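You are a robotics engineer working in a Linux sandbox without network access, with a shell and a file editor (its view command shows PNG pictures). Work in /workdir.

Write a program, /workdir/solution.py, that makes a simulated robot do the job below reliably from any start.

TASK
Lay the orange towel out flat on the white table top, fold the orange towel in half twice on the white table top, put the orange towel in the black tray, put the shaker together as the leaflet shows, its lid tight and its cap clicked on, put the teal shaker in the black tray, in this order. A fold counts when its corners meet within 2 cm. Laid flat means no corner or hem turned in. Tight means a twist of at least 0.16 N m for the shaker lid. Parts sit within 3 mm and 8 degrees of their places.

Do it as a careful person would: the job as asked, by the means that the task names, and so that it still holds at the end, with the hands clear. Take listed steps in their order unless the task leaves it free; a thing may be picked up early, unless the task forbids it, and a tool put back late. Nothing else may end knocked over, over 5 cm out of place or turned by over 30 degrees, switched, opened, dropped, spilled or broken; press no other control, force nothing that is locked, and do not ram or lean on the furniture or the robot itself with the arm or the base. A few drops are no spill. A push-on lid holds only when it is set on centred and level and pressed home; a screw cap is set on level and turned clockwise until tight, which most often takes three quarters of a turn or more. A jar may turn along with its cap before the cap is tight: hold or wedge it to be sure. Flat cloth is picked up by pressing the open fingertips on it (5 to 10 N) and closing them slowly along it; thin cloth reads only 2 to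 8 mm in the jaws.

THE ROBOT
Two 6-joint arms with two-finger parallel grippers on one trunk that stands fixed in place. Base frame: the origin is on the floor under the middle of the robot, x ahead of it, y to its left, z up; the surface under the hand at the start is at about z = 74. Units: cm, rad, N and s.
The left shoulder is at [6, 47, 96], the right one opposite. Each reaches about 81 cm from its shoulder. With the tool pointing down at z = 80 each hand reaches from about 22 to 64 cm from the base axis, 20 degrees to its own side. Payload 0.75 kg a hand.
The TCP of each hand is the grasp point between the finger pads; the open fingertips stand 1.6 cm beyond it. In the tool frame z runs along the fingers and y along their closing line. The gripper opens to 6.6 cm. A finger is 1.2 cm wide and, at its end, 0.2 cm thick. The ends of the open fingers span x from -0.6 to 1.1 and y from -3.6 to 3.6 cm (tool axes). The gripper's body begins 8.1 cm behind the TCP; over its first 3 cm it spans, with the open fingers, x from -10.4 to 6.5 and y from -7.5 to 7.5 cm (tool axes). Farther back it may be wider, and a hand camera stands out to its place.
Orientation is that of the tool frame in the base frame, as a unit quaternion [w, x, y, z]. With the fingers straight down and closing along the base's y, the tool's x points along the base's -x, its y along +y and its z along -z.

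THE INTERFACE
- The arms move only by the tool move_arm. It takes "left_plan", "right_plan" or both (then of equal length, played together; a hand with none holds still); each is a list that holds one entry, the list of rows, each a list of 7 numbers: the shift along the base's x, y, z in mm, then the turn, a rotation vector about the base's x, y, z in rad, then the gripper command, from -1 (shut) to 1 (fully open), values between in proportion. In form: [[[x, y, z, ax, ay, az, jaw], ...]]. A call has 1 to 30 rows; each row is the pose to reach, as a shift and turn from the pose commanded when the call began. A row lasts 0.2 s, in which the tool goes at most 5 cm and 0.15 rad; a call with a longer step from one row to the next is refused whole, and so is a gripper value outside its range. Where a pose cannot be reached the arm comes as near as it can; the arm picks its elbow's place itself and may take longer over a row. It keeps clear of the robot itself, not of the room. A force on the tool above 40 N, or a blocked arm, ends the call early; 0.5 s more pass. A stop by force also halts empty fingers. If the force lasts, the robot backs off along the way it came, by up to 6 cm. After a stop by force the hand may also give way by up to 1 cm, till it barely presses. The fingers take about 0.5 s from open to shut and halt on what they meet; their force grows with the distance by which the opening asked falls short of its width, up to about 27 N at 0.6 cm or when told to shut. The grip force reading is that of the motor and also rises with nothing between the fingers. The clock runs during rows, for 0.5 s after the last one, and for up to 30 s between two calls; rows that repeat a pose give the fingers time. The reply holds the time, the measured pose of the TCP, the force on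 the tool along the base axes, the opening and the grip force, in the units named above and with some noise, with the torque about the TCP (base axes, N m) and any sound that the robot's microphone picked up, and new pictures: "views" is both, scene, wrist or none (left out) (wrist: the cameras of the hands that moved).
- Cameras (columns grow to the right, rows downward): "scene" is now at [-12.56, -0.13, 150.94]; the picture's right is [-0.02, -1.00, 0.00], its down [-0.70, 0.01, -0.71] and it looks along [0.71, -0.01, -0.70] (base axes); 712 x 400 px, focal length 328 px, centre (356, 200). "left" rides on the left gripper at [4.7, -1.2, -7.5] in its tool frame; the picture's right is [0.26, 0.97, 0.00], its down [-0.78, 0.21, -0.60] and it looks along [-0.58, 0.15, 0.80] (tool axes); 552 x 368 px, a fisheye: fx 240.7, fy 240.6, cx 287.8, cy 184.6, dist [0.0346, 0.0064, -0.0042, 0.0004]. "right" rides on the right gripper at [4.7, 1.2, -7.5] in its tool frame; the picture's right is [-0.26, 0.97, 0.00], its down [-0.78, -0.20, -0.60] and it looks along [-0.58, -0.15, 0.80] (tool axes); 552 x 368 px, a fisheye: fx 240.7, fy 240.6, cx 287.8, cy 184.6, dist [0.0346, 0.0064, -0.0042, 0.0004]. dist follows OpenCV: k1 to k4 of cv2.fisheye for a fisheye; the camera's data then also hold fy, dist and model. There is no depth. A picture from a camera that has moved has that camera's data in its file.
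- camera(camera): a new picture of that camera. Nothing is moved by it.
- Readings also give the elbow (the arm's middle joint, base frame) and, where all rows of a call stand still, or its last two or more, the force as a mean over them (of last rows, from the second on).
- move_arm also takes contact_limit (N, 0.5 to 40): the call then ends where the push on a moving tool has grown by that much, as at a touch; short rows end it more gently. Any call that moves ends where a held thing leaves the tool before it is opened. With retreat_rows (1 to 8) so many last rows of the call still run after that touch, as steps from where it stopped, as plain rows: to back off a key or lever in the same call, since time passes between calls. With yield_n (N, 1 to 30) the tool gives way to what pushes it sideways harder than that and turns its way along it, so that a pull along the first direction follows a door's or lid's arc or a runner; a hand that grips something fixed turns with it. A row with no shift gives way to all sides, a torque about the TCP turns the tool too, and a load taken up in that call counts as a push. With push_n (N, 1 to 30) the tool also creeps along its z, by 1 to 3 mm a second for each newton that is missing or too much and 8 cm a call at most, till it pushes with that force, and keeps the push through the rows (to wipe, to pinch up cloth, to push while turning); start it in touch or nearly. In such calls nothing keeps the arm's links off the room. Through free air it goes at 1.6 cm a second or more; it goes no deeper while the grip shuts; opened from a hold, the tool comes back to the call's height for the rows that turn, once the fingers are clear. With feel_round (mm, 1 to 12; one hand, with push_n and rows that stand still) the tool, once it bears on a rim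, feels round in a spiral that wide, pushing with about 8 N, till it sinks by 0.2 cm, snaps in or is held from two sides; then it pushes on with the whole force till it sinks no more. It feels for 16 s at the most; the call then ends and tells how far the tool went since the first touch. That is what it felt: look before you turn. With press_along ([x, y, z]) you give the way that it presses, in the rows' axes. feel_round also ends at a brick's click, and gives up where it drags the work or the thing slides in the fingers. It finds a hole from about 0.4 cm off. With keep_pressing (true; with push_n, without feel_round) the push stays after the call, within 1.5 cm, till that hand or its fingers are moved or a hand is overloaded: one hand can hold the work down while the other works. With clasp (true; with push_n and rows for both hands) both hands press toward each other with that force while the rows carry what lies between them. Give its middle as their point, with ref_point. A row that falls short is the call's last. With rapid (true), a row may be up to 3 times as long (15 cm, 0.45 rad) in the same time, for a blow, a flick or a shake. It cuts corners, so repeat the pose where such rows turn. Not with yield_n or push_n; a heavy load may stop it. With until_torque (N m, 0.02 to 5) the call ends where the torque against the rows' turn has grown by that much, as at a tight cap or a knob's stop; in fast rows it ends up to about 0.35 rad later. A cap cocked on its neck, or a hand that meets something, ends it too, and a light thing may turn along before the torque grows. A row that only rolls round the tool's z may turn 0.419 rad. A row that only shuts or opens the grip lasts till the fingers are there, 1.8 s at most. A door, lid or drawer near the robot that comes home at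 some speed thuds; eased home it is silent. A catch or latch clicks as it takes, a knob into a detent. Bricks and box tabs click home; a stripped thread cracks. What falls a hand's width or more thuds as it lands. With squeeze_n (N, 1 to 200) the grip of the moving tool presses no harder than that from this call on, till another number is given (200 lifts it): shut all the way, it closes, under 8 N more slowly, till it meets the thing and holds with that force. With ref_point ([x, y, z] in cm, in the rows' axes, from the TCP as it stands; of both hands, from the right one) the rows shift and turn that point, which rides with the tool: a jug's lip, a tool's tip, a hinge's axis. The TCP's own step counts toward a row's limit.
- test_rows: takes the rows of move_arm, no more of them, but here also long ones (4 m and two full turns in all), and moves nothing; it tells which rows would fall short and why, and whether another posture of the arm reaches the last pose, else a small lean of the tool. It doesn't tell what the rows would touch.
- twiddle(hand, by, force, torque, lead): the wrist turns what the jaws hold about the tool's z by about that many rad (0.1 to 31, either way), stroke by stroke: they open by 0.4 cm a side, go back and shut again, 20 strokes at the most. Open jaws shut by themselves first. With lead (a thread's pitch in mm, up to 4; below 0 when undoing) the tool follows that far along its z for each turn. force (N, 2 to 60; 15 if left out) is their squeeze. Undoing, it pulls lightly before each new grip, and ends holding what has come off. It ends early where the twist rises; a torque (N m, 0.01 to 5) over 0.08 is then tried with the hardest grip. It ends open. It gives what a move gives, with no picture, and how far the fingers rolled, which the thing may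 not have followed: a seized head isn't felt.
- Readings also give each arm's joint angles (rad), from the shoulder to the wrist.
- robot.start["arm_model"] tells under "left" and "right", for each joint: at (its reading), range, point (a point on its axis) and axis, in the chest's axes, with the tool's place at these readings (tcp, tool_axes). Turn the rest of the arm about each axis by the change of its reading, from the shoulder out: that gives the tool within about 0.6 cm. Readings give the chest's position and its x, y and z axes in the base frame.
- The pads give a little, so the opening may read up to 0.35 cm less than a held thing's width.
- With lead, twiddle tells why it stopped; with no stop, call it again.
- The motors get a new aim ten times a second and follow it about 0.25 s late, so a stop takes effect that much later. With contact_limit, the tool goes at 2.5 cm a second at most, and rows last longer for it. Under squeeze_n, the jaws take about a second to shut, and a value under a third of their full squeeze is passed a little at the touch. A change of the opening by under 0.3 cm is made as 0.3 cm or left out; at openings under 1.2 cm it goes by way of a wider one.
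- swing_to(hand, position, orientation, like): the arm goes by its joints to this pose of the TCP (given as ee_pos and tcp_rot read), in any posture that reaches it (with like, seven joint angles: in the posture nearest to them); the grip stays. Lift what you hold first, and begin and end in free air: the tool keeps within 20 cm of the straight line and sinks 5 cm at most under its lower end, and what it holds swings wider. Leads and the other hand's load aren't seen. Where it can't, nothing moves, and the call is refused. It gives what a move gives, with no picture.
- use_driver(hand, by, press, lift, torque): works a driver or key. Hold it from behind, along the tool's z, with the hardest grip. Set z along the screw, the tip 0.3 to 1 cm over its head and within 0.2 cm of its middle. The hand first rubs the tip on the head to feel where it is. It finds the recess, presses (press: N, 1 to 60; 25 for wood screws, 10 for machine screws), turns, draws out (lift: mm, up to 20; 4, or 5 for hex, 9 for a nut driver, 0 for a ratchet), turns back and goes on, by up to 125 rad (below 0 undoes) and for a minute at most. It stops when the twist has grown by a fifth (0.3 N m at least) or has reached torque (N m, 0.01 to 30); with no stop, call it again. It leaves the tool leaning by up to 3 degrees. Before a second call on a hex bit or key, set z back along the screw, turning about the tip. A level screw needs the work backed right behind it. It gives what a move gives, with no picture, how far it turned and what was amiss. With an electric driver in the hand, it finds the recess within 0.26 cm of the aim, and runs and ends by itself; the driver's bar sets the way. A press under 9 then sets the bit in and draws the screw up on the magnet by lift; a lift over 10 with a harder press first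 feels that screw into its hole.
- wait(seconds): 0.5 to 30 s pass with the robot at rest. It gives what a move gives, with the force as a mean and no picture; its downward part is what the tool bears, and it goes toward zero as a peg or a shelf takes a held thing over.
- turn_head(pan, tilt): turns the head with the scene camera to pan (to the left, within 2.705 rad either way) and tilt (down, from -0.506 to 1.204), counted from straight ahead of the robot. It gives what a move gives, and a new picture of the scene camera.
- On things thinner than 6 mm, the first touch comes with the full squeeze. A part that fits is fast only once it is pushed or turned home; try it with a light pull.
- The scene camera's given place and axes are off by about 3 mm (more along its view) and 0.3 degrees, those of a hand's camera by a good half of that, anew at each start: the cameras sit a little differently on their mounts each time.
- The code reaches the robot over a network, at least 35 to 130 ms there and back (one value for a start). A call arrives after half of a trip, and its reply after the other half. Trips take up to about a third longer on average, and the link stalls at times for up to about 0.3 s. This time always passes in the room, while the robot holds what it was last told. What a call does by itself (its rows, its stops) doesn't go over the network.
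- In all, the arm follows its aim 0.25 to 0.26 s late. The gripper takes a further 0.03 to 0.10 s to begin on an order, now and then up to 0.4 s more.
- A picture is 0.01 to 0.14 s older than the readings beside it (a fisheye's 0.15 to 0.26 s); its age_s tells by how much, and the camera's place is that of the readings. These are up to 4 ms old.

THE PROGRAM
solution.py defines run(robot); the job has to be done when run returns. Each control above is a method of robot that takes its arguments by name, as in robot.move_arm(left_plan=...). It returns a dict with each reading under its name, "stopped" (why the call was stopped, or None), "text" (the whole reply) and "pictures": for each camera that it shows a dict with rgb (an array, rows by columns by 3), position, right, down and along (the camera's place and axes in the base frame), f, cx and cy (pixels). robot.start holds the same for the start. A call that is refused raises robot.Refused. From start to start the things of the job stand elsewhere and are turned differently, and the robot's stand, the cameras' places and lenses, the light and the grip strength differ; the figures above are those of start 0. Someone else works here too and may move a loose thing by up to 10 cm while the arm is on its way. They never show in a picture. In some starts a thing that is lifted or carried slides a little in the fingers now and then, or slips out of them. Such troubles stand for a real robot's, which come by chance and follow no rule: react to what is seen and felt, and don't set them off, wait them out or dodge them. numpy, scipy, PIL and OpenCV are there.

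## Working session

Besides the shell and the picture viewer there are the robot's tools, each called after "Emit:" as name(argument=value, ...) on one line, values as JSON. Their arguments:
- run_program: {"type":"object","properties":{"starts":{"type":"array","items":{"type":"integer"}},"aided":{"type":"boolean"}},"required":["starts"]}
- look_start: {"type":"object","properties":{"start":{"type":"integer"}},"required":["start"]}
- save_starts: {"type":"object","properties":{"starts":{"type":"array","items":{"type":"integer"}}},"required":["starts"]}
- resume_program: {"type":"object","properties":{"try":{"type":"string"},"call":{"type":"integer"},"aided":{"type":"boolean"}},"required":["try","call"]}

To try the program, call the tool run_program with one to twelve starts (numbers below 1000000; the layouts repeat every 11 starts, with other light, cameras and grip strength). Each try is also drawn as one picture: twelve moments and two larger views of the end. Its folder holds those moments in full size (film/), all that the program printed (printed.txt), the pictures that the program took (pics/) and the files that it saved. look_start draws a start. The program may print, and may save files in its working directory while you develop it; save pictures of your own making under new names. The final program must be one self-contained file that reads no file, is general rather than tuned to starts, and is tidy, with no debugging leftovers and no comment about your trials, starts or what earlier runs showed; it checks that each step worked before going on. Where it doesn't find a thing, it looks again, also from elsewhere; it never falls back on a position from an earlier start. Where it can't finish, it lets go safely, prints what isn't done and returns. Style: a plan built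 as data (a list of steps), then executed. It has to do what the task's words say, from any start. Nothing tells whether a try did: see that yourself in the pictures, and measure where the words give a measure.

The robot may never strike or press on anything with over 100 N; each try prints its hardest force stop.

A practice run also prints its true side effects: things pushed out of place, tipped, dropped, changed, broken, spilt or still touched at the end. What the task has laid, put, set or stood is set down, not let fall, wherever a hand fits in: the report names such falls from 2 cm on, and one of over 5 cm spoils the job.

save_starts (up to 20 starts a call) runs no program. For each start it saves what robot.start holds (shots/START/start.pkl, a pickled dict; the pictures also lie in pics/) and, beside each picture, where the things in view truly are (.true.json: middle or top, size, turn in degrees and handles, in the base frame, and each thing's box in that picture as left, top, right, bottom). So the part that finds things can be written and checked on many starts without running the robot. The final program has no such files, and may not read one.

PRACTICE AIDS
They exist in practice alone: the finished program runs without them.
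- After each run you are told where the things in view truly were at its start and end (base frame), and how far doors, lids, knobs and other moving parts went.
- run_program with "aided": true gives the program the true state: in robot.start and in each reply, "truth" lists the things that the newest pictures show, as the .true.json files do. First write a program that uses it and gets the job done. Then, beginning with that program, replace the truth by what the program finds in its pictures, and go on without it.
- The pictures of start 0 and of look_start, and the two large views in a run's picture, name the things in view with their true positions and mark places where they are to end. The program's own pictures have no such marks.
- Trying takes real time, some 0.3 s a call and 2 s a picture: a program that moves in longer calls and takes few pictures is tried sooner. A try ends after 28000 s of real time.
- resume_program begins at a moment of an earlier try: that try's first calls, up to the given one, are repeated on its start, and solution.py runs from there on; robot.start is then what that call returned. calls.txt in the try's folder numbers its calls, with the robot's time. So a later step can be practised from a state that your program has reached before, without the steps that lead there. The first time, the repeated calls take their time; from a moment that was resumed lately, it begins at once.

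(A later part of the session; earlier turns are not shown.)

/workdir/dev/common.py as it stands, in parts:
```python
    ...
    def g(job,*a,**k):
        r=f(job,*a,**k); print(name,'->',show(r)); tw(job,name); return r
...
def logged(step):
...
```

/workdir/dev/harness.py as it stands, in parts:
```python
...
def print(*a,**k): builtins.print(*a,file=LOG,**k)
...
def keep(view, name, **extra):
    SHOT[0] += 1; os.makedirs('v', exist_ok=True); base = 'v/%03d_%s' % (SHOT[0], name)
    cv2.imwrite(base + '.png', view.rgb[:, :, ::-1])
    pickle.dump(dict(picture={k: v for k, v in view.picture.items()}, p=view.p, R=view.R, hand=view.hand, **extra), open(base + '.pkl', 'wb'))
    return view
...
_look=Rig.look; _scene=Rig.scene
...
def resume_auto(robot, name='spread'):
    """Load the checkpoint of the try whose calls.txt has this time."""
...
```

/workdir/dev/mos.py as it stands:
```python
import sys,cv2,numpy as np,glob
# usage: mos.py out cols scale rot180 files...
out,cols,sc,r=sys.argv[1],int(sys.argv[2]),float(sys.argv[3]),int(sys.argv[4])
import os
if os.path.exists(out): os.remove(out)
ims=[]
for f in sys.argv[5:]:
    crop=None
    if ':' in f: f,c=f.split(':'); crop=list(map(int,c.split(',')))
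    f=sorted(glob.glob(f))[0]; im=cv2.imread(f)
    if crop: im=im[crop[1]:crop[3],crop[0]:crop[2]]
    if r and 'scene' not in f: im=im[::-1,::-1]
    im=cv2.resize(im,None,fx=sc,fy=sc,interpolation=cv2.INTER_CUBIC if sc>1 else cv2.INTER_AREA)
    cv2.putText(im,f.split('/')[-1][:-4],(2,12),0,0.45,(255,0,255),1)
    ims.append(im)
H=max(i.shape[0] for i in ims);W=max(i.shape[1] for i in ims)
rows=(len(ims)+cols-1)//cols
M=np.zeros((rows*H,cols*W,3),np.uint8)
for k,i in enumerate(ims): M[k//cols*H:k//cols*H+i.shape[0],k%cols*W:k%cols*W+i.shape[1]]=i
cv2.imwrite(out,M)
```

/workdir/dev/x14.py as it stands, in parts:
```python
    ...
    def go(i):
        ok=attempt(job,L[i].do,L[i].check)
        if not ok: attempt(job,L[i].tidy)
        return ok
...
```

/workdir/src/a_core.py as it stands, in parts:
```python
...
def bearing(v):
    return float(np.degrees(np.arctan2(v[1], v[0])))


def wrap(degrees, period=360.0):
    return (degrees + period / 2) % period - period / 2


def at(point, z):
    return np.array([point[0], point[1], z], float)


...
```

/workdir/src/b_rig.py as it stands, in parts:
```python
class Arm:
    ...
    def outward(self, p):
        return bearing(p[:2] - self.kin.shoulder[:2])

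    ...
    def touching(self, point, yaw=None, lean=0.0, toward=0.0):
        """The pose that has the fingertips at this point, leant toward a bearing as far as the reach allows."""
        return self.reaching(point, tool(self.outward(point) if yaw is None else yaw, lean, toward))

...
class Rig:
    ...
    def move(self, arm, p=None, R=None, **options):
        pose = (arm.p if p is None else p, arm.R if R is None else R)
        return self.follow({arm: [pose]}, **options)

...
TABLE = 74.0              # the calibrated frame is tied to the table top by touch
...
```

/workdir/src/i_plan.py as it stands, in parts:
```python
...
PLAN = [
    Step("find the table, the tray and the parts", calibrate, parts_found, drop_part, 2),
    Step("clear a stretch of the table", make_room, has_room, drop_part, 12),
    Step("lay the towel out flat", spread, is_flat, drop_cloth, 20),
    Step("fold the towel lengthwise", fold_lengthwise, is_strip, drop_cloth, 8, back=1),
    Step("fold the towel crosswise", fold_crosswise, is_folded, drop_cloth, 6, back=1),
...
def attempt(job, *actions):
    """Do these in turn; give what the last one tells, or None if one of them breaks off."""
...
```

View /workdir/runs/050_start31/film.png

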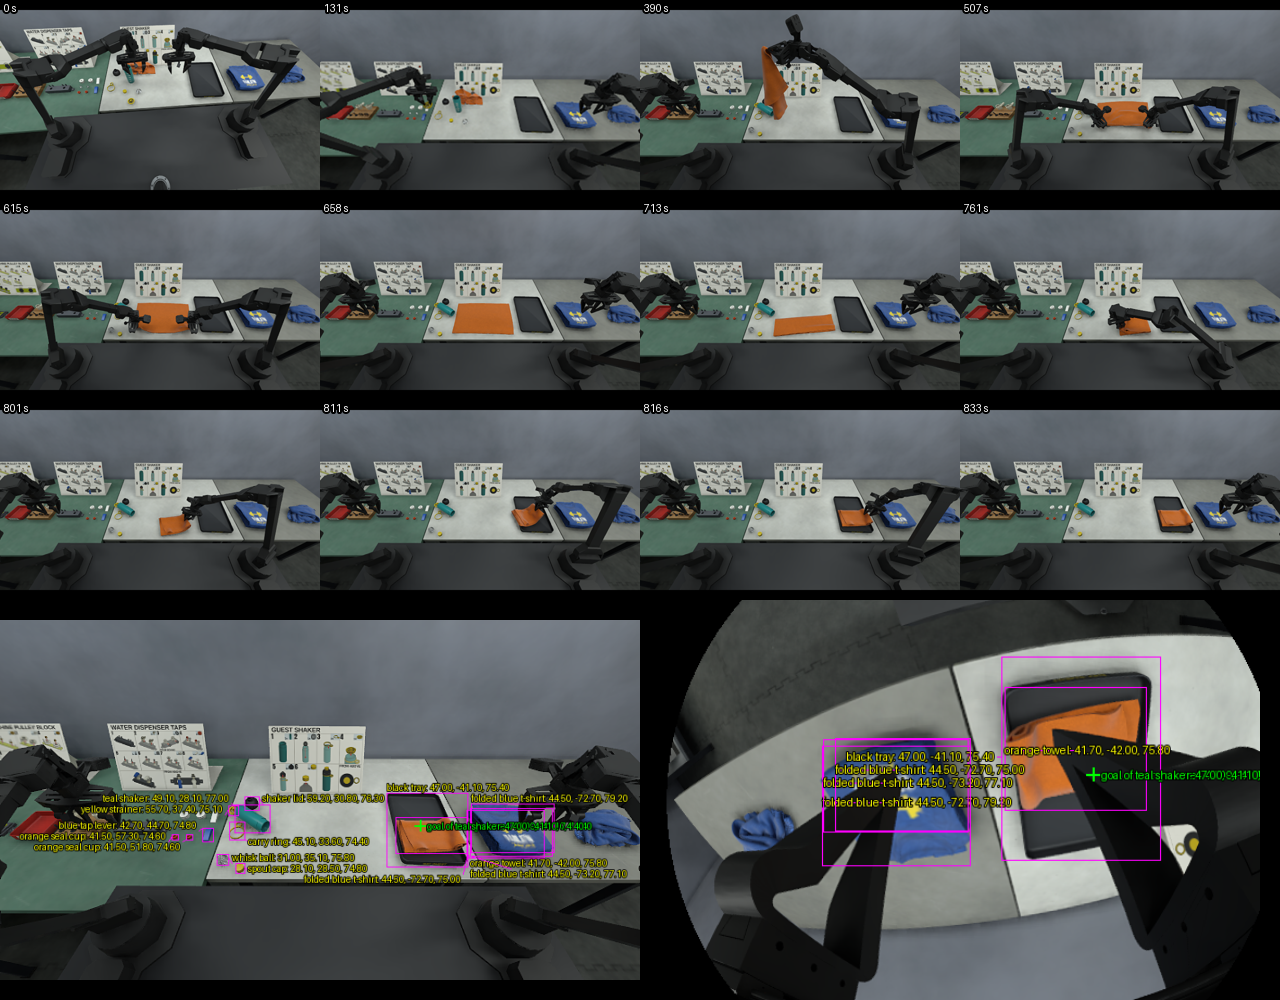

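```bash
cd /workdir && sed -n 1,195p runs/050_start31/trace.txt | cut -c1-95 | awk 'NR%1==0' | head -150; ls runs/050_start31/v | head -60 | tr '\n' ' '
```

```text
1 move_arm t4.4 l tips [ 24.79  54.84 102.27] z [-0.  0. -1.] o 6.60 F [-4.0, -2.2, -4.0] r tip
2 turn_head t5.7 l tips [ 24.8   54.85 102.25] z [-0.01  0.   -1.  ] o 6.60 F [-3.4, -1.7, -3.7
4 move_arm t10.7 l tips [30.69 17.38 79.42] z [ 0. -0. -1.] o 6.60 F [-3.5, 5.8, 1.9] r tips [ 
6 move_arm t12.1 l tips [30.45 17.29 76.89] z [-0.  0. -1.] o 6.60 F [0.6, -0.9, 2.6] r tips [ 
8 move_arm t13.3 l tips [30.43 17.31 76.81] z [-0.  0. -1.] o 2.69 F [2.4, -0.6, 3.1] r tips [ 
9 move_arm t14.7 l tips [30.4  17.24 76.27] z [-0.  0. -1.] o 2.69 F [-2.6, 3.3, 2.7] r tips [ 
10 move_arm t16.1 l tips [30.52 17.18 75.72] z [ 0. -0. -1.] o 2.69 F [-3.1, 4.0, 3.1] r tips [
11 move_arm t17.5 l tips [30.59 17.1  75.06] z [ 0.01 -0.   -1.  ] o 2.69 F [-3.1, 3.2, 2.8] r 
12 move_arm t19.4 l tips [30.57 17.11 74.98] z [ 0. -0. -1.] o 1.06 F [-1.0, 1.5, 1.8] r tips [
13 move_arm t20.6 l tips [30.55 16.98 76.68] z [ 0. -0. -1.] o 1.06 F [-0.5, 0.0, -5.3] r tips 
14 move_arm t22.9 l tips [31.11 27.88 76.62] z [ 0.01 -0.   -1.  ] o 1.06 F [5.0, -4.2, -3.3] r
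15 move_arm t24.9 l tips [31.05 27.98 74.94] z [ 0.   -0.01 -1.  ] o 1.06 F [-1.6, 0.5, 18.3] r
16 move_arm t31.7 l tips [30.93 28.17 74.42] z [ 0. -0. -1.] o 2.74 F [0.6, -0.3, 3.2] r tips [
17 move_arm t33.3 l tips [31.19 27.78 77.09] z [ 0.   -0.01 -1.  ] o 2.71 F [0.5, 0.6, -5.6] r 
18 move_arm t34.5 l tips [31.32 27.7  79.83] z [ 0.01 -0.01 -1.  ] o 2.83 F [1.5, 0.3, -5.6] r 
20 move_arm t37.3 l tips [31.14 27.73 95.52] z [ 0.02 -0.01 -1.  ] o 2.83 F [1.7, -1.7, -2.9] r
21 move_arm t40.7 l tips [38.49 11.72 81.54] z [ 0.01 -0.   -1.  ] o 2.86 F [1.5, -1.2, 2.7] r 
23 move_arm t43.3 l tips [38.36 11.7  95.2 ] z [ 0.01  0.   -1.  ] o 2.88 F [0.5, -0.4, -4.8] r
24 move_arm t47.1 l tips [ 24.88  54.78 102.51] z [-0. -0. -1.] o 2.90 F [-4.0, -3.6, -4.4] r t
25 move_arm t50.1 l tips [ 32.64  30.19 100.41] z [ 0. -0. -1.] o 2.90 F [-5.1, 4.0, -1.7] r ti
27 move_arm t52.5 l tips [48.12 23.72 97.56] z [ 0.24 -0.2  -0.95] o 2.93 F [-7.9, 3.4, -1.9] r
29 move_arm t55.6 l tips [42.45 11.58 98.48] z [ 0.36 -0.35 -0.87] o 2.93 F [0.8, 0.0, 3.8] r t
31 move_arm t59.1 l tips [29.81 20.33 96.38] z [-0.05  0.25 -0.97] o 2.95 F [0.8, 0.3, 2.5] r t
33 move_arm t62.4 l tips [ 24.83  54.9  102.15] z [-0.  0. -1.] o 2.98 F [-3.7, -3.7, -4.1] r t
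35 move_arm t67.9 l tips [37.23 11.65 81.43] z [-0. -0. -1.] o 3.00 F [-6.4, 7.5, 0.2] r tips [
37 move_arm t70.5 l tips [37.31 11.7  95.29] z [-0.  0. -1.] o 3.00 F [1.0, -0.3, -5.3] r tips 
38 move_arm t74.4 l tips [ 24.54  54.73 102.31] z [-0. -0. -1.] o 3.02 F [-3.3, -2.7, -4.2] r t
39 move_arm t77.4 l tips [ 32.69  30.15 100.07] z [-0. -0. -1.] o 3.02 F [-4.6, 5.1, -3.5] r ti
41 move_arm t79.7 l tips [48.27 23.14 97.56] z [ 0.24 -0.2  -0.95] o 3.05 F [-9.2, 3.6, -1.7] r
43 move_arm t82.6 l tips [42.67 11.69 98.83] z [ 0.35 -0.36 -0.86] o 3.07 F [1.1, -0.3, 3.8] r 
45 move_arm t86.2 l tips [29.93 20.43 96.61] z [-0.04  0.26 -0.97] o 3.07 F [1.3, 0.0, 2.9] r t
47 move_arm t89.5 l tips [ 24.46  54.89 102.4 ] z [-0.01  0.   -1.  ] o 3.07 F [-3.5, -3.5, -4.
49 move_arm t94.8 l tips [37.69 11.78 81.07] z [ 0.   -0.01 -1.  ] o 3.12 F [-6.6, 8.6, 1.1] r 
51 move_arm t97.4 l tips [37.51 11.84 95.37] z [ 0.  0. -1.] o 3.12 F [0.3, 0.8, -4.5] r tips [
52 move_arm t101.2 l tips [ 24.5   54.94 102.4 ] z [-0.01 -0.   -1.  ] o 3.12 F [-2.4, -3.1, -2
53 move_arm t104.2 l tips [ 32.94  30.27 100.18] z [-0. -0. -1.] o 3.14 F [-5.4, 4.7, -2.4] r t
55 move_arm t106.5 l tips [47.95 23.05 97.39] z [ 0.24 -0.2  -0.95] o 3.14 F [-8.5, 5.6, -1.8] 
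57 move_arm t109.6 l tips [42.48 11.78 98.63] z [ 0.36 -0.35 -0.86] o 3.17 F [0.8, 0.0, 4.0] r 
59 move_arm t113.2 l tips [29.7  20.37 96.33] z [-0.05  0.26 -0.97] o 3.17 F [0.5, 0.9, 2.1] r 
61 move_arm t116.5 l tips [ 24.67  54.9  102.46] z [ 0. -0. -1.] o 3.19 F [-3.9, -2.9, -4.7] r 
63 move_arm t122.0 l tips [37.6  11.78 80.87] z [ 0.  0. -1.] o 3.22 F [-6.4, 6.7, 1.2] r tips 
65 move_arm t124.6 l tips [37.53 11.81 95.21] z [-0.    0.01 -1.  ] o 3.22 F [0.5, 0.6, -4.6] r
66 move_arm t128.4 l tips [ 24.86  55.   102.48] z [-0. -0. -1.] o 3.24 F [-3.6, -3.7, -3.6] r 
67 move_arm t131.4 l tips [ 32.73  30.14 100.3 ] z [-0.  0. -1.] o 3.24 F [-4.8, 4.0, -3.9] r t
69 move_arm t133.8 l tips [48.27 23.53 97.52] z [ 0.24 -0.2  -0.95] o 3.24 F [-5.8, 3.6, -1.9] 
71 move_arm t136.7 l tips [42.41 11.54 98.53] z [ 0.35 -0.36 -0.86] o 3.26 F [-1.0, 0.1, 1.8] r
73 move_arm t140.2 l tips [29.54 20.28 96.32] z [-0.05  0.26 -0.97] o 3.26 F [-0.4, 1.4, 1.2] r
75 move_arm t143.5 l tips [ 24.61  54.92 102.4 ] z [ 0.  0. -1.] o 3.26 F [-3.6, -3.6, -3.9] r 
77 move_arm t149.0 l tips [37.77 11.49 81.14] z [-0.   -0.01 -1.  ] o 3.29 F [-5.9, 7.9, 0.4] r
79 move_arm t151.0 l tips [37.78 11.49 81.07] z [-0.   -0.01 -1.  ] o 3.29 F [-5.3, 7.3, 1.2] r
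80 move_arm t153.4 l tips [37.94 11.19 95.25] z [-0. -0. -1.] o 3.29 F [0.3, -0.1, -4.2] r tips
81 move_arm t157.2 l tips [ 24.62  55.03 103.11] z [ 0.01  0.   -1.  ] o 3.29 F [-2.8, -2.9, -4
82 move_arm t160.3 l tips [ 33.22  30.24 100.78] z [ 0.01 -0.   -1.  ] o 3.29 F [-5.5, 5.3, -2.
84 move_arm t162.6 l tips [48.   23.2  97.91] z [ 0.25 -0.2  -0.95] o 3.29 F [-8.9, 4.5, -2.6] 
86 move_arm t165.5 l tips [42.51 11.75 98.07] z [ 0.35 -0.35 -0.87] o 3.31 F [-1.7, 2.7, 0.6] r
88 move_arm t169.0 l tips [29.88 20.03 96.28] z [-0.05  0.25 -0.97] o 3.31 F [0.0, 0.8, 1.8] r 
90 move_arm t172.3 l tips [ 24.52  55.05 102.1 ] z [-0.    0.01 -1.  ] o 3.31 F [-3.2, -3.8, -4
92 move_arm t178.1 l tips [37.78 12.08 81.06] z [ 0. -0. -1.] o 3.31 F [-6.2, 8.2, 0.7] r tips 
94 move_arm t180.7 l tips [37.54 12.24 95.17] z [-0. -0. -1.] o 3.31 F [1.0, 0.4, -3.5] r tips 
95 move_arm t184.6 l tips [ 24.85  54.66 102.87] z [ 0.  0. -1.] o 3.31 F [-3.5, -3.0, -3.5] r 
96 move_arm t187.6 l tips [ 32.91  30.24 100.82] z [ 0.01 -0.   -1.  ] o 3.31 F [-5.5, 4.6, -2.
98 move_arm t189.9 l tips [48.23 23.65 97.69] z [ 0.24 -0.2  -0.95] o 3.31 F [-8.7, 3.5, -2.4] 
100 move_arm t192.8 l tips [42.47 11.43 98.56] z [ 0.35 -0.35 -0.87] o 3.31 F [-0.7, 0.9, 1.9] 
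102 move_arm t196.3 l tips [29.5  20.28 95.97] z [-0.05  0.26 -0.96] o 3.31 F [-1.5, 1.5, 1.5] 
104 move_arm t199.7 l tips [ 24.47  55.1  102.21] z [-0.01  0.01 -1.  ] o 3.31 F [-3.5, -4.0, -
106 move_arm t205.2 l tips [37.72 11.46 81.17] z [ 0.   -0.01 -1.  ] o 3.31 F [-5.8, 6.9, 0.7] 
108 move_arm t207.8 l tips [37.85 11.33 95.45] z [ 0.01 -0.01 -1.  ] o 3.31 F [-0.2, -0.4, -4.3
109 move_arm t211.6 l tips [ 24.76  55.1  102.61] z [ 0.  0. -1.] o 3.31 F [-2.6, -2.8, -4.4] r
110 move_arm t214.6 l tips [ 33.02  30.12 100.54] z [ 0.01 -0.   -1.  ] o 3.31 F [-5.4, 4.5, -3
112 move_arm t216.9 l tips [47.77 22.98 97.93] z [ 0.24 -0.2  -0.95] o 3.31 F [-8.3, 3.7, -1.8]
114 move_arm t219.8 l tips [42.73 11.96 98.24] z [ 0.36 -0.34 -0.87] o 3.31 F [2.3, -1.6, 3.1] 
116 move_arm t223.4 l tips [29.67 20.33 96.11] z [-0.05  0.25 -0.97] o 3.31 F [0.7, -0.6, 2.9] 
118 move_arm t226.7 l tips [ 24.55  55.08 102.3 ] z [-0.    0.01 -1.  ] o 3.31 F [-2.9, -2.4, -
120 move_arm t232.1 l tips [37.51 12.11 81.32] z [ 0. -0. -1.] o 3.31 F [-6.2, 7.6, 1.5] r tips
122 move_arm t234.8 l tips [37.2  12.12 95.15] z [-0. -0. -1.] o 3.31 F [0.2, 1.0, -4.6] r tips
123 move_arm t238.6 l tips [ 24.67  54.75 102.34] z [ 0.  0. -1.] o 3.31 F [-2.6, -3.4, -4.0] r
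124 move_arm t241.6 l tips [ 32.87  30.09 100.6 ] z [ 0. -0. -1.] o 3.31 F [-4.8, 5.7, -2.3] r 
126 move_arm t243.9 l tips [48.16 23.51 97.63] z [ 0.24 -0.2  -0.95] o 3.31 F [-7.9, 2.8, -0.9]
128 move_arm t246.8 l tips [42.52 11.72 98.56] z [ 0.35 -0.35 -0.87] o 3.31 F [-0.6, 0.9, 2.6] 
130 move_arm t250.3 l tips [29.59 20.21 96.12] z [-0.05  0.26 -0.97] o 3.38 F [-0.8, 2.1, 0.7] 
132 move_arm t253.7 l tips [ 24.71  54.76 102.48] z [ 0. -0. -1.] o 3.41 F [-3.7, -3.4, -3.8] r
134 move_arm t259.1 l tips [37.44 11.79 81.05] z [-0. -0. -1.] o 6.60 F [-5.9, 7.4, 2.2] r tips
136 move_arm t260.6 l tips [37.93 11.51 78.19] z [-0.  0. -1.] o 6.60 F [-6.8, 6.7, 1.8] r tips
137 move_arm t261.6 l tips [37.97 11.52 78.12] z [ 0.  0. -1.] o 6.60 F [6.3, -7.9, -3.8] r tip
138 move_arm t262.6 l tips [37.96 11.78 78.12] z [-0.01  0.01 -1.  ] o 6.60 F [2.9, -4.6, -4.8]
139 move_arm t263.6 l tips [38.05 11.73 78.22] z [-0.  0. -1.] o 6.60 F [3.5, -2.3, -4.7] r tip
141 move_arm t264.8 l tips [38.41 11.34 78.57] z [ 0.01 -0.01 -1.  ] o 6.10 F [-6.3, 7.6, 0.3] 
142 move_arm t266.2 l tips [38.13 11.29 78.26] z [ 0.01 -0.01 -1.  ] o 6.10 F [2.3, -0.5, 2.9] 
143 move_arm t267.8 l tips [37.96 11.4  77.4 ] z [ 0. -0. -1.] o 6.10 F [-0.9, -0.3, 3.2] r tip
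144 move_arm t269.2 l tips [38.   11.5  76.53] z [-0. -0. -1.] o 6.10 F [-1.8, 0.8, 2.2] r tips
145 move_arm t270.6 l tips [38.09 11.47 76.12] z [ 0.   -0.01 -1.  ] o 6.10 F [0.0, -1.4, 2.8] 
146 move_arm t272.2 l tips [38.08 11.51 75.32] z [-0. -0. -1.] o 6.10 F [-6.5, 6.1, 1.8] r tips
147 move_arm t273.4 l tips [38.11 11.48 75.23] z [ 0. -0. -1.] o 6.10 F [-2.1, 3.4, 2.3] r tips
148 move_arm t275.5 l tips [38.13 11.5  75.23] z [ 0. -0. -1.] o 3.55 F [-4.4, 5.4, 1.8] r tips
149 move_arm t276.7 l tips [38.18 11.45 77.08] z [ 0. -0. -1.] o 3.55 F [-0.2, 0.7, -5.0] r tip
150 move_arm t282.0 l tips [31.08 35.   76.89] z [ 0.01 -0.01 -1.  ] o 3.55 F [1.0, -0.2, 2.4] 
151 move_arm t284.0 l tips [31.08 34.92 75.26] z [ 0. -0. -1.] o 3.55 F [-6.6, 3.3, 15.2] r tip
152 move_arm t286.0 l tips [31.3  34.79 75.07] z [ 0.01 -0.01 -1.  ] o 6.07 F [-2.4, 1.5, 3.4] 
153 move_arm t287.8 l tips [31.17 34.76 79.01] z [ 0.01 -0.01 -1.  ] o 6.07 F [-0.2, 0.5, -6.1]
154 move_arm t289.1 l tips [31.45 34.66 81.83] z [ 0.01 -0.   -1.  ] o 6.58 F [-0.1, 1.1, -5.8]
156 move_arm t291.6 l tips [31.55 34.63 95.71] z [ 0.02 -0.01 -1.  ] o 6.58 F [0.7, 0.4, -3.4] 
157 move_arm t294.8 l tips [39.56 22.34 79.26] z [ 0.21 -0.15 -0.97] o 6.58 F [0.7, 0.2, 4.4] r
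159 move_arm t296.6 l tips [39.31 22.25 76.11] z [ 0.2  -0.15 -0.97] o 6.58 F [-0.1, -1.0, 2.9]
160 move_arm t297.6 l tips [39.74 22.27 76.41] z [ 0.21 -0.16 -0.97] o 6.58 F [-1.0, -1.4, -4.8
162 move_arm t298.9 l tips [39.84 22.31 76.57] z [ 0.21 -0.16 -0.96] o 5.28 F [-0.6, 0.3, -5.7]
163 move_arm t300.3 l tips [40.02 22.31 76.11] z [ 0.21 -0.15 -0.97] o 5.28 F [-6.0, 4.6, 2.5] 
164 move_arm t301.7 l tips [39.88 22.35 75.32] z [ 0.21 -0.15 -0.97] o 5.28 F [1.3, -0.5, 2.6] 
165 move_arm t303.1 l tips [39.81 22.4  74.55] z [ 0.21 -0.15 -0.97] o 5.28 F [1.1, -0.2, 3.2] 
166 move_arm t305.2 l tips [39.76 22.35 74.64] z [ 0.21 -0.15 -0.97] o 2.83 F [-3.6, 3.1, 6.6] 
167 move_arm t306.5 l tips [39.74 22.37 76.13] z [ 0.21 -0.15 -0.97] o 2.83 F [3.3, -2.9, -5.1]
168 move_arm t309.6 l tips [28.   28.75 76.09] z [ 0.25  0.03 -0.97] o 2.83 F [2.2, -0.8, 3.1] 
169 move_arm t311.6 l tips [28.24 28.58 74.54] z [ 0.26  0.02 -0.96] o 2.86 F [-8.4, 6.1, 16.6]
170 move_arm t313.4 l tips [28.58 27.78 74.6 ] z [ 0.27  0.   -0.96] o 5.18 F [-1.2, 0.2, 9.5] 
171 move_arm t314.8 l tips [28.21 28.62 76.81] z [ 0.26  0.02 -0.96] o 5.21 F [2.9, -4.3, -5.9]
172 move_arm t316.0 l tips [28.35 28.6  79.38] z [ 0.26  0.02 -0.97] o 6.60 F [-0.7, -0.7, -6.1
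174 move_arm t318.6 l tips [28.51 28.69 95.61] z [ 0.26  0.02 -0.97] o 6.60 F [-0.3, 0.9, -3.9]
175 move_arm t322.2 l tips [50.56 17.7  92.6 ] z [ 0.  0. -1.] o 6.60 F [0.7, -1.1, 3.0] r tips
177 move_arm t323.7 l tips [50.35 17.86 89.41] z [-0.01  0.   -1.  ] o 6.60 F [-2.8, -0.2, 1.3]
178 move_arm t324.7 l tips [50.28 18.02 89.21] z [-0.01  0.01 -1.  ] o 6.60 F [14.5, -9.4, -0.1
179 move_arm t325.7 l tips [50.36 17.92 89.63] z [-0.  0. -1.] o 6.60 F [2.5, -1.0, -4.6] r tip
181 move_arm t326.9 l tips [50.48 17.84 89.83] z [ 0. -0. -1.] o 6.60 F [-0.9, 1.0, -3.7] r tip
182 move_arm t328.4 l tips [50.48 17.88 89.11] z [ 0.01 -0.   -1.  ] o 6.60 F [4.4, -2.6, 2.3] 
183 move_arm t329.8 l tips [50.32 17.85 88.44] z [ 0.01 -0.   -1.  ] o 6.60 F [-5.2, 4.7, 0.3] 
184 move_arm t331.1 l tips [50.45 17.54 87.96] z [ 0.01 -0.01 -1.  ] o 6.60 F [-3.8, 2.2, 1.9] 
185 move_arm t332.6 l tips [50.34 17.76 87.01] z [ 0.01 -0.   -1.  ] o 6.60 F [0.0, -0.5, 2.5] 
186 move_arm t334.4 l tips [50.37 17.82 86.96] z [ 0.01 -0.   -1.  ] o 5.02 F [-3.2, 1.1, 2.8] 
187 move_arm t335.6 l tips [50.16 17.96 88.29] z [ 0.01 -0.   -1.  ] o 5.02 F [1.5, -1.0, -5.3]
188 move_arm t339.9 l tips [53.81 34.71 89.07] z [ 0.02 -0.01 -1.  ] o 5.02 F [0.8, -0.2, 3.0] 
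189 move_arm t342.3 l tips [53.91 34.59 87.97] z [ 0.03 -0.01 -1.  ] o 5.02 F [-4.3, 1.4, 11.8]
190 move_arm t344.3 l tips [53.91 34.53 87.82] z [ 0.03 -0.   -1.  ] o 6.60 F [-1.4, 0.8, 9.1] 
191 move_arm t345.7 l tips [53.64 34.41 90.08] z [ 0.01 -0.01 -1.  ] o 6.58 F [0.9, 0.6, -5.5] 
192 move_arm t346.9 l tips [53.99 34.37 93.  ] z [ 0.01 -0.   -1.  ] o 6.58 F [4.8, -0.9, -1.9]
195 move_arm t348.4 l tips [54.26 34.25 95.75] z [ 0.03 -0.01 -1.  ] o 6.58 F [0.6, -0.6, -4.7]
196 move_arm t351.7 l tips [ 24.74  54.99 102.94] z [ 0.02  0.01 -1.  ] o 6.58 F [5.2, 1.2, 2.1
198 move_arm t358.3 l tips [ 24.66  54.96 102.89] z [ 0.02  0.01 -1.  ] o 6.58 F [3.9, -0.1, 1.
200 move_arm t359.9 l tips [ 24.66  54.96 102.89] z [ 0.02  0.01 -1.  ] o 6.58 F [3.6, -0.4, 2.
201 move_arm t360.9 l tips [ 24.65  55.   102.89] z [ 0.02  0.01 -1.  ] o 6.58 F [3.0, 0.0, 1.3
202 move_arm t363.1 l tips [ 24.61  54.98 102.83] z [ 0.02  0.01 -1.  ] o 6.58 F [3.1, 0.5, 0.4
203 move_arm t375.9 l tips [ 24.56  54.96 102.79] z [ 0.01  0.01 -1.  ] o 6.58 F [1.4, 0.4, 0.3
204 move_arm t377.5 l tips [ 24.54  55.   102.79] z [ 0.01  0.01 -1.  ] o 6.58 F [1.9, 0.3, 0.8
206 move_arm t384.6 l tips [ 24.54  55.   102.79] z [ 0.01  0.01 -1.  ] o 6.58 F [1.9, 0.2, 0.5
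207 move_arm t387.9 l tips [ 24.54  55.   102.79] z [ 0.01  0.01 -1.  ] o 6.58 F [1.3, -0.2, 0.
208 wait t389.9 l tips [ 24.54  55.   102.79] z [ 0.01  0.01 -1.  ] o 6.58 F [1.5, 0.0, 0.0] r 
210 move_arm t397.0 l tips [ 24.49  54.98 102.83] z [ 0.01  0.01 -1.  ] o 6.58 F [1.3, -0.8, -0
211 move_arm t398.6 l tips [ 24.48  55.02 102.83] z [ 0.01  0.01 -1.  ] o 6.58 F [1.6, -0.3, -0
214 move_arm t404.2 l tips [43.72  9.74 80.46] z [ 0.   -0.01 -1.  ] o 6.58 F [-8.7, 9.3, 1.1] 
216 move_arm t405.9 l tips [43.03  9.8  75.37] z [-0.  0. -1.] o 5.47 F [1.4, -0.5, 2.5] r tips
217 move_arm t406.9 l tips [42.88  9.69 75.29] z [-0.01  0.01 -1.  ] o 5.47 F [-6.0, 7.4, 0.8] 
218 move_arm t408.9 l tips [43.22  9.55 74.11] z [-0.  0. -1.] o 5.42 F [-12.7, 13.5, 11.7] r t
219 move_arm t411.9 l tips [43.    9.4  74.04] z [ 0. -0. -1.] o 1.03 F [0.5, -2.7, 14.1] r tip
001_scene_c3.pkl 001_scene_c3.png 002_left_c5.pkl 002_left_c5.png 003_left_c7.pkl 003_left_c7.png 004_left_c19.pkl 004_left_c19.png 005_left_c22.pkl 005_left_c22.png 006_scene_c34.pkl 006_scene_c34.png 007_left_c36.pkl 007_left_c36.png 008_scene_c48.pkl 008_scene_c48.png 009_left_c50.pkl 009_left_c50.png 010_scene_c62.pkl 010_scene_c62.png 011_left_c64.pkl 011_left_c64.png 012_scene_c76.pkl 012_scene_c76.png 013_left_c78.pkl 013_left_c78.png 014_scene_c91.pkl 014_scene_c91.png 015_left_c93.pkl 015_left_c93.png 016_scene_c105.pkl 016_scene_c105.png 017_left_c107.pkl 017_left_c107.png 018_scene_c119.pkl 018_scene_c119.png 019_left_c121.pkl 019_left_c121.png 020_scene_c133.pkl 020_scene_c133.png 021_left_c135.pkl 021_left_c135.png 022_left_c140.pkl 022_left_c140.png 023_left_c155.pkl 023_left_c155.png 024_left_c158.pkl 024_left_c158.png 025_left_c161.pkl 025_left_c161.png 026_left_c173.pkl 026_left_c173.png 027_left_c176.pkl 027_left_c176.png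 028_left_c180.pkl 028_left_c180.png 029_left_c193.pkl 029_left_c193.png 030_make_room_scene.pkl 030_make_room_scene.png 
```

```bash
cd /workdir && d=runs/050_start31/v; python3 dev/mos.py /tmp/a.png 3 0.8 0 $d/003_left_c7.png $d/004_left_c19.png $d/007_left_c36.png $d/027_left_c176.png $d/028_left_c180.png $d/029_left_c193.png; sed -n 14,24p runs/050_start31/calls.txt | cut -c1-330; sed -n 132,136p runs/050_start31/calls.txt | cut -c1-300
```

```text
14 22.9 s move_arm
15 24.9 s move_arm
16 31.7 s move_arm
17 33.3 s move_arm
18 34.5 s move_arm
19 34.6 s camera
20 37.3 s move_arm
21 40.7 s move_arm
22 40.8 s camera
23 43.3 s move_arm
24 47.1 s move_arm
132 253.7 s move_arm
133 253.8 s camera
134 259.1 s move_arm
135 259.2 s camera
136 260.6 s move_arm
```

View /tmp/a.png

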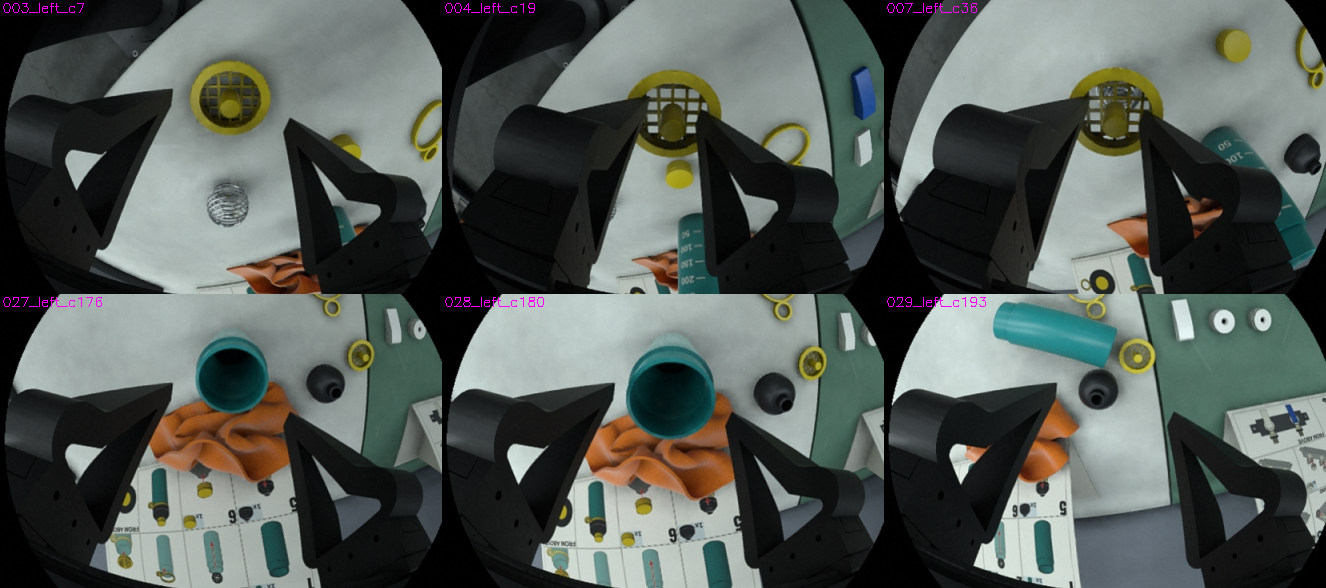

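```bash
cd /workdir; cp -r src bak/ctx10; ls runs/050*/v/*close_f2*png; python3 dev/mos.py /tmp/a.png 3 1.25 0 $(for f in runs/050*/v/*close_f2*png; do echo $f:100,0,460,260; done)
```

```text
runs/050_start22/v/058_close_f2_right.png
runs/050_start24/v/088_close_f2_right.png
runs/050_start27/v/090_close_f2_right.png
runs/050_start29/v/108_close_f2_right.png
runs/050_start30/v/091_close_f2_right.png
runs/050_start31/v/101_close_f2_right.png
runs/050_start32/v/070_close_f2_right.png
runs/050_start33/v/108_close_f2_right.png
```

View /tmp/a.png

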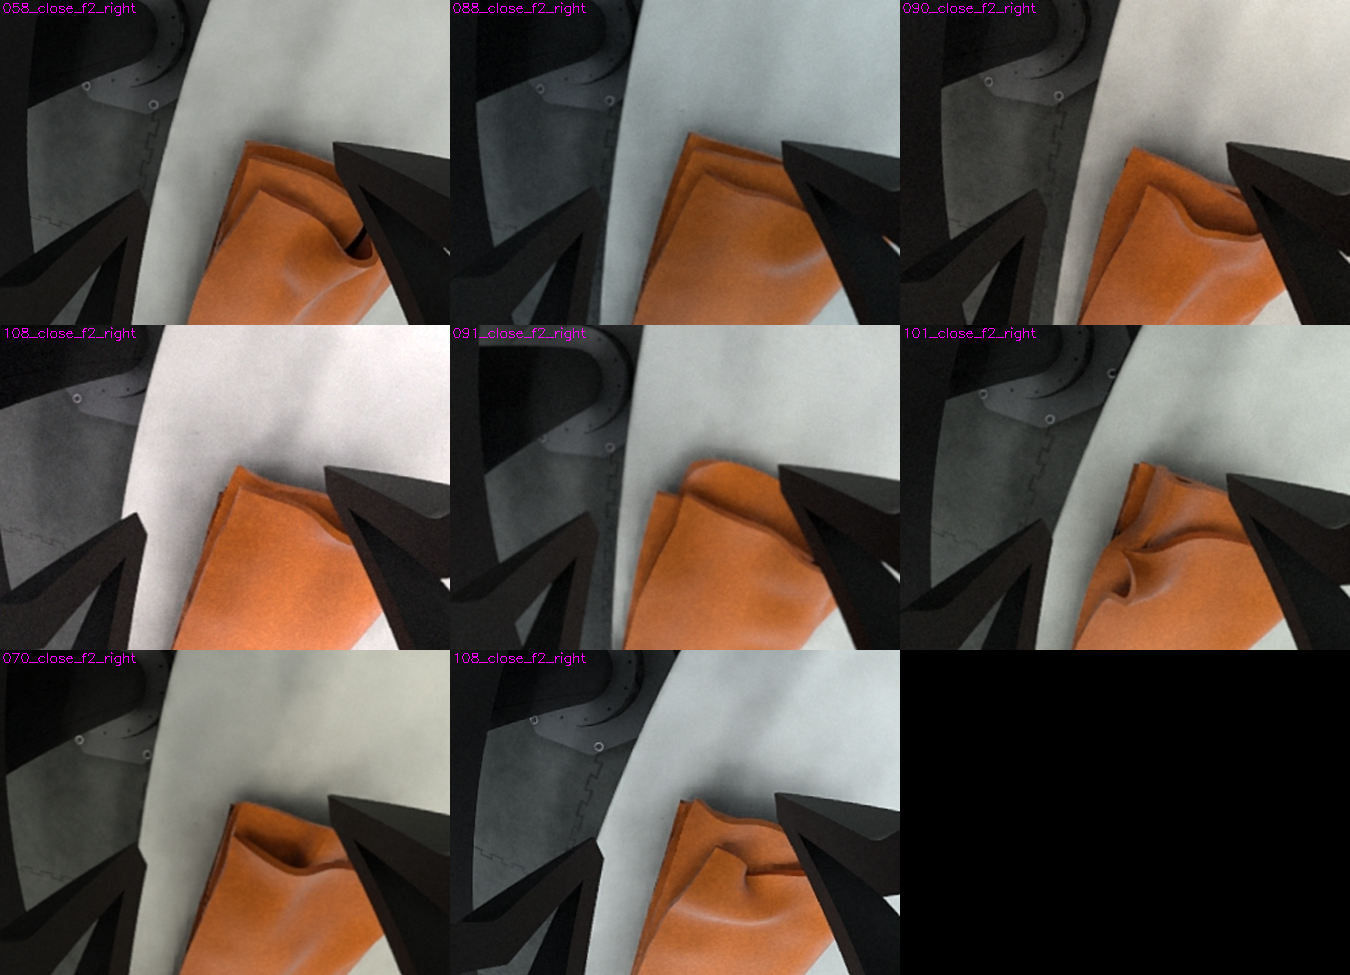

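```bash
cd /workdir && cat dev/x13.py | tail -30; cat dev/build.py; cat src/c_see.py | sed -n 1,110p
```

```text
def closeup(job,tag):
    rig=job.rig; t=rig.robot.truth['orange towel']; c=np.array(t['own_corners']); mid=np.array(t.get('centre',c.mean(0))[:2])
    groups=[(rig.left,c[c[:,1]>mid[1]]),(rig.right,c[c[:,1]<=mid[1]])] if tag=='f1' else [(rig.right,c)]
    for arm,g in groups:
        p=at(g.mean(0),TABLE); yaw=bearing(mid-p[:2])
        if tag=='f1': yaw=-45*arm.sign
        if abs(wrap(yaw-arm.outward(p)))>140: yaw=arm.outward(p)+140*np.sign(wrap(yaw-arm.outward(p)))
        job.bench.go(arm,*arm.touching(p-1.5*heading(yaw)+6.5*UP,yaw),opening=FULL_OPENING)
        keep(_look(rig,arm),'close_%s_%s'%(tag,arm.side),truth=t)
_tow=tow
def tow(job,routes,speed=8.0):
    _tow(job,routes,speed)
    if TRACE[0]: print('   tips',*[a.tips for a in routes],'lean',*[int(np.degrees(np.arccos(-a.R[2,2]))) for a in routes]); tw(job,'tow')
TRACE=[0]
def main(robot):
    job=resume_auto(robot); job.bench.tray=job.bench.tray[:2]
    Q=open('/workdir/dev/queue.txt').read().split('\n'); open('/workdir/dev/queue.txt','w').write('\n'.join(Q[1:]))
    print('VARIANT',Q[0]); exec(Q[0],globals()); L=[logged(s) for s in PLAN]
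    for i,tag in((3,'f1'),(4,'f2'),(5,'f3')):
        TRACE[0]=i==5
        if attempt(job,L[i].do,L[i].check) is None: break
        if tag in globals().get('CLOSE','f3'): attempt(job,lambda j: closeup(j,tag))
import sys,glob
files=sorted(glob.glob('/workdir/src/*.py'))+(['/workdir/dev/harness.py','/workdir/dev/common.py',sys.argv[1]] if len(sys.argv)>1 else [])
s=''.join(open(f).read() for f in files); open('/workdir/solution.py','w').write(s); compile(s,'solution.py','exec'); print(s.count('\n'),'lines')


# ---------------------------------------------------------------- seeing

WHITE, GREY, WIRE, BLACK, YELLOW, ORANGE, TEAL, HIDDEN = range(8)


def disc(radius):
    return cv2.getStructuringElement(cv2.MORPH_ELLIPSE, (2 * int(round(radius)) + 1,) * 2)


def colours(view):
    """A label for each pixel, judged against the white of the table."""
    rgb = cv2.GaussianBlur(view.rgb.astype(np.float32), (0, 0), 0.6)
    light = rgb.mean(2)
    plain = np.ptp(rgb, axis=2) <= 0.3 * rgb.max(2)
    bright = plain & (light >= 0.75 * np.percentile(light[plain], 98))
    r, g, b = np.moveaxis(rgb / np.median(rgb[bright], axis=0), 2, 0)
    top, low = np.maximum(np.maximum(r, g), b), np.minimum(np.minimum(r, g), b)
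    labels = np.where((low > 0.62) & (top - low < 0.2 * top), WHITE, GREY).astype(np.uint8)
    thin = cv2.morphologyEx(low, cv2.MORPH_BLACKHAT, disc(7)) > 0.09
    wire = cv2.morphologyEx((thin & (top - low < 0.12)).astype(np.uint8), cv2.MORPH_CLOSE, disc(3))
    labels[wire > 0] = WIRE
    dark = (top < 0.5) & (top - low < 0.11)
    labels[cv2.morphologyEx(dark.astype(np.uint8), cv2.MORPH_OPEN, disc(3)) > 0] = BLACK
    warm = (r - b > 0.33 * r) & (r - b > 0.1) & (r > 0.9 * g)
    labels[warm] = np.where(g - b > 0.64 * (r - b), YELLOW, ORANGE)[warm]
    labels[(g - r > 0.32 * g) & (g - r > 0.045) & (abs(b - g) < 0.2 * g)] = TEAL
    if view.fisheye:
        rows, columns = np.indices(labels.shape)
        labels[np.hypot(columns - view.centre[0], rows - view.centre[1]) > 1.08 * view.focal[0]] = HIDDEN
    return labels


def paint(image, outlines, value=1):
    """Fill the solid that runs through these projected cross-sections."""
    fixed = np.round(np.clip(outlines, -3000, 3000) * 16).astype(np.int32)
    for a, b in zip(fixed, fixed[1:]):
        cv2.fillConvexPoly(image, cv2.convexHull(np.vstack([a, b])), value, cv2.LINE_8, 4)
    return image


def finger_sections(opening):
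    """Cross-sections that enclose each finger, in the tool frame."""
    shape = ((1.75, 0.7, 0.5), (0.0, 1.1, 1.3), (-2.0, 1.6, 2.6), (-4.0, 2.2, 5.0), (-6.0, 2.6, 6.0))
    return [np.array([[(PAD + x, side * (opening / 2 + y), z) for x in (-half, 0, half) for y in (-0.2, depth)]
                      for z, half, depth in shape]) for side in (-1, 1)]


def labelled(view):
    """The colour labels of a view, with the hand's own fingers marked as hiding things."""
    if view.labels is None:
        view.labels = colours(view)
        if view.hand is not None:
            p, R, opening = view.hand
            for sections in finger_sections(opening):
                paint(view.labels, view.project(p + sections @ R.T), HIDDEN)
    return view.labels


class Part:
    """A part of the shaker: a solid of revolution, given by (radius, height) from its foot."""

    CIRCLE = np.array([heading(a) for a in range(0, 360, 9)])

    def __init__(self, name, colour, profile, width, tips, hole=0.0):
        self.name, self.colour, self.hole = name, colour, hole
        self.width, self.tips = width, tips       # where it is gripped: how wide, and how far up
        self.profile = np.array(profile, float)
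        self.radius, self.height = self.profile.max(0)
        self.extent = self.radius + (2.4 if hole else 0.0)      # the ring has an eye on its side

    def outlines(self, view, foot, axes, profile):
        circles = profile[:, :1, None] * self.CIRCLE + profile[:, 1:, None] * UP
        return view.project(foot + circles @ axes.T)

    def mask(self, view, foot, axes, corner, size, zoom, grow=0.0):
        def in_crop(profile):
            return (self.outlines(view, foot, axes, profile) - corner + 0.5) * zoom - 0.5

        middle = np.array([0.0, self.height / 2])
        profile = self.profile + grow * np.sign(self.profile - middle) * [1, 0.7]
        image = paint(np.zeros((size[1] * zoom, size[0] * zoom), np.uint8), in_crop(profile))
        if self.hole and not grow:
            ends = in_crop(np.array([(self.hole, 0.0), (self.hole, self.height)]))
            image[paint(0 * image, ends[[0, 0]]) & paint(0 * image, ends[[1, 1]]) > 0] = 0
        return image

    def evidence(self, view):
        """+1 where the part's colour is seen, -1 where it surely is not, 0 where it may be hidden."""
        vote = np.zeros(8, np.float32)
        vote[[WHITE, ORANGE] if self.colour == TEAL else [WHITE, GREY, WIRE, ORANGE]] = -1
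        vote[self.colour] = 1
        return vote[labelled(view)]

    def crop(self, view, foot, axes, margin):
        outline = self.outlines(view, foot, axes, self.profile).reshape(-1, 2)
        pad = 2 + margin * view.focal[0] / norm(foot + self.height * axes[:, 2] - view.p)
        corner = np.clip(outline.min(0) - pad, 0, view.rgb.shape[1::-1]).astype(int)
        size = np.clip(outline.max(0) + pad, 0, view.rgb.shape[1::-1]).astype(int) - corner
        if size.min() < 3:
            return None
        return corner, size, self.evidence(view)[corner[1]:corner[1] + size[1], corner[0]:corner[0] + size[0]]

    def fit(self, view, foot, axes=np.eye(3), free=np.eye(6)[:2], reach=1.0, fine=0.02):
        """Shift and tilt the part along the `free` twists until its outline covers its colour."""
        crop = self.crop(view, foot, axes, reach + 0.3)
        if crop is None:
            return foot, axes
        corner, size, evidence = crop
```

```bash
cd /workdir && cat > dev/x15.py <<'E'
def corners_now(job):
    _scene(job.rig); return np.array(job.rig.robot.truth['orange towel']['own_corners'])
def drag(job,arm,point,shift,up,opening=0.0,lean=0.0):
    rig=job.rig; yaw=bearing(shift)
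    if abs(wrap(yaw-arm.outward(point)))>90: yaw+=180
    pose=lambda p,z: arm.touching(at(p,TABLE+z),yaw,lean,bearing(-shift))
    c0=corners_now(job)
    job.bench.go(arm,*pose(point,5),opening=opening); rig.move(arm,*pose(point,3.2))
    rig.move(arm,*pose(point,up),speed=2,free=False); a=arm.tips; F=rig.reply[arm.side+'_ft_force']
    rig.move(arm,*pose(point+shift,up),speed=2,free=False); b=arm.tips; F2=rig.reply[arm.side+'_ft_force']
    rig.move(arm,*pose(point+shift,5),speed=4)
    c1=corners_now(job)
    print('DRAG up %.1f open %.1f shift'%(up,opening),shift[:2],'tips',a,'moved',b-a,'Fz',F[2],F2[2],'\n     moves',*[(m).round(1) for m in (c1-c0)[O]],'\n     now',*[(m).round(1) for m in c1[O]-c1[O[0]]])
    keep(_look(rig,arm),'drag')
O=[]
def main(robot):
    job=resume_auto(robot); job.bench.tray=job.bench.tray[:2]; rig=job.rig; L=[logged(s) for s in PLAN]
    c=corners_now(job); g=np.argsort(-c[:,1]); O[:]=sorted(g[:2],key=lambda k:c[k,0])+sorted(g[2:],key=lambda k:-c[k,0])
    attempt(job,L[3].do,L[3].check)
    for up,sh in ((0.9,(-1.5,0)),(0.6,(1.5,0)),(0.2,(-1.5,0)),(0.2,(0,1.5))):
        drag(job,rig.left,corners_now(job)[O[1]]+[2.5,-2.5,0],at(sh,0),up)
    for up,sh in ((0.5,(1.5,0)),(0.5,(0,1.5)),(-0.2,(0,-1.5))):
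        drag(job,rig.right,corners_now(job)[O[2]]+[2.5,2.5,0],at(sh,0),up)
    attempt(job,L[4].do,L[4].check)
    for up,sh in ((2.0,(-1.1,1.1)),(1.6,(-1.1,1.1)),(1.2,(-1.1,1.1)),(1.2,(1.1,-1.1)),(0.7,(-1.1,1.1)),(1.4,(1.1,1.1)),(1.4,(-1.1,-1.1))):
        drag(job,rig.right,corners_now(job)[O[3]]+[2.0,-2.0,0],at(sh,0),up)
E
python3 dev/build.py dev/x15.py
```

```text
2590 lines
```

Emit:
resume_program(try="048_start25", call=276, aided=true)

```text
start 25: the program ran to its end; ended at 803 s after 195 calls; force stops 0; side effects: none; picture: runs/051_start25/film.png
truly, at the start (base frame, cm): orange towel middle [62.2, 12.5, 76.7], its own corners [[65.8, 21.8, 74.3], [59.8, 7.1, 74.3], [56.1, -2.1, 74.3], [67.3, 22.3, 74.4]], 22% lying open; white table top top [59.5, -9.0, 74.0], turned -90.0 degrees; black tray top [50.7, -39.1, 74.4], turned -77.0 degrees; teal shaker middle [51.6, 17.8, 81.5], turned -91.0 degrees; whisk ball middle [35.8, 14.2, 75.8], turned -89.0 degrees; yellow strainer middle [30.7, 30.5, 75.1], turned -76.0 degrees; carry ring middle [43.5, 31.6, 74.4], turned 0.0 degrees; shaker lid middle [60.8, 25.7, 76.3], turned 56.0 degrees; spout cap middle [48.4, 24.9, 74.8], turned 82.0 degrees; orange seal cup middle [41.5, 57.3, 74.6], turned -90.0 degrees; coil spring middle [46.5, 57.2, 74.7], turned -90.0 degrees; orange seal cup middle [41.5, 51.8, 74.6], turned -90.0 degrees; screw bonnet middle [52.5, 57.8, 74.8], turned 90.0 degrees; coil spring middle [46.5, 51.7, 74.7], turned -90.0 degrees; tap body middle [51.8, 90.8, 77.2], turned -90.0 degrees; screw bonnet middle [52.5, 50.8, 74.8], turned 90.0 degrees
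truly, at the end (base frame, cm): orange towel middle [34.9, -5.6, 75.1], its own corners [[28.4, 5.2, 74.8], [27.9, 5.9, 75.2], [28.3, 4.4, 76.3], [28.5, 4.9, 74.3]], 28% lying open; white table top top [59.5, -9.0, 74.0], turned -90.0 degrees; teal shaker middle [60.6, 33.3, 81.5], turned -163.0 degrees; whisk ball middle [34.3, 35.7, 75.8], turned -33.0 degrees; yellow strainer middle [30.7, 30.5, 75.1], turned -76.0 degrees; carry ring middle [43.5, 31.6, 74.4], turned 0.0 degrees; shaker lid middle [53.3, 34.8, 76.3], turned 64.0 degrees; spout cap middle [27.7, 35.8, 74.8], turned 68.0 degrees; orange seal cup middle [41.5, 57.3, 74.6], turned -90.0 degrees; orange seal cup middle [41.5, 51.8, 74.6], turned -90.0 degrees; blue tap lever middle [42.7, 44.7, 74.8], turned -90.0 degrees; screw bonnet middle [52.5, 57.8, 74.8], turned 90.0 degrees; screw bonnet middle [52.5, 50.8, 74.8], turned 90.0 degrees; white tap lever middle [51.7, 44.7, 74.8], turned -90.0 degrees
```

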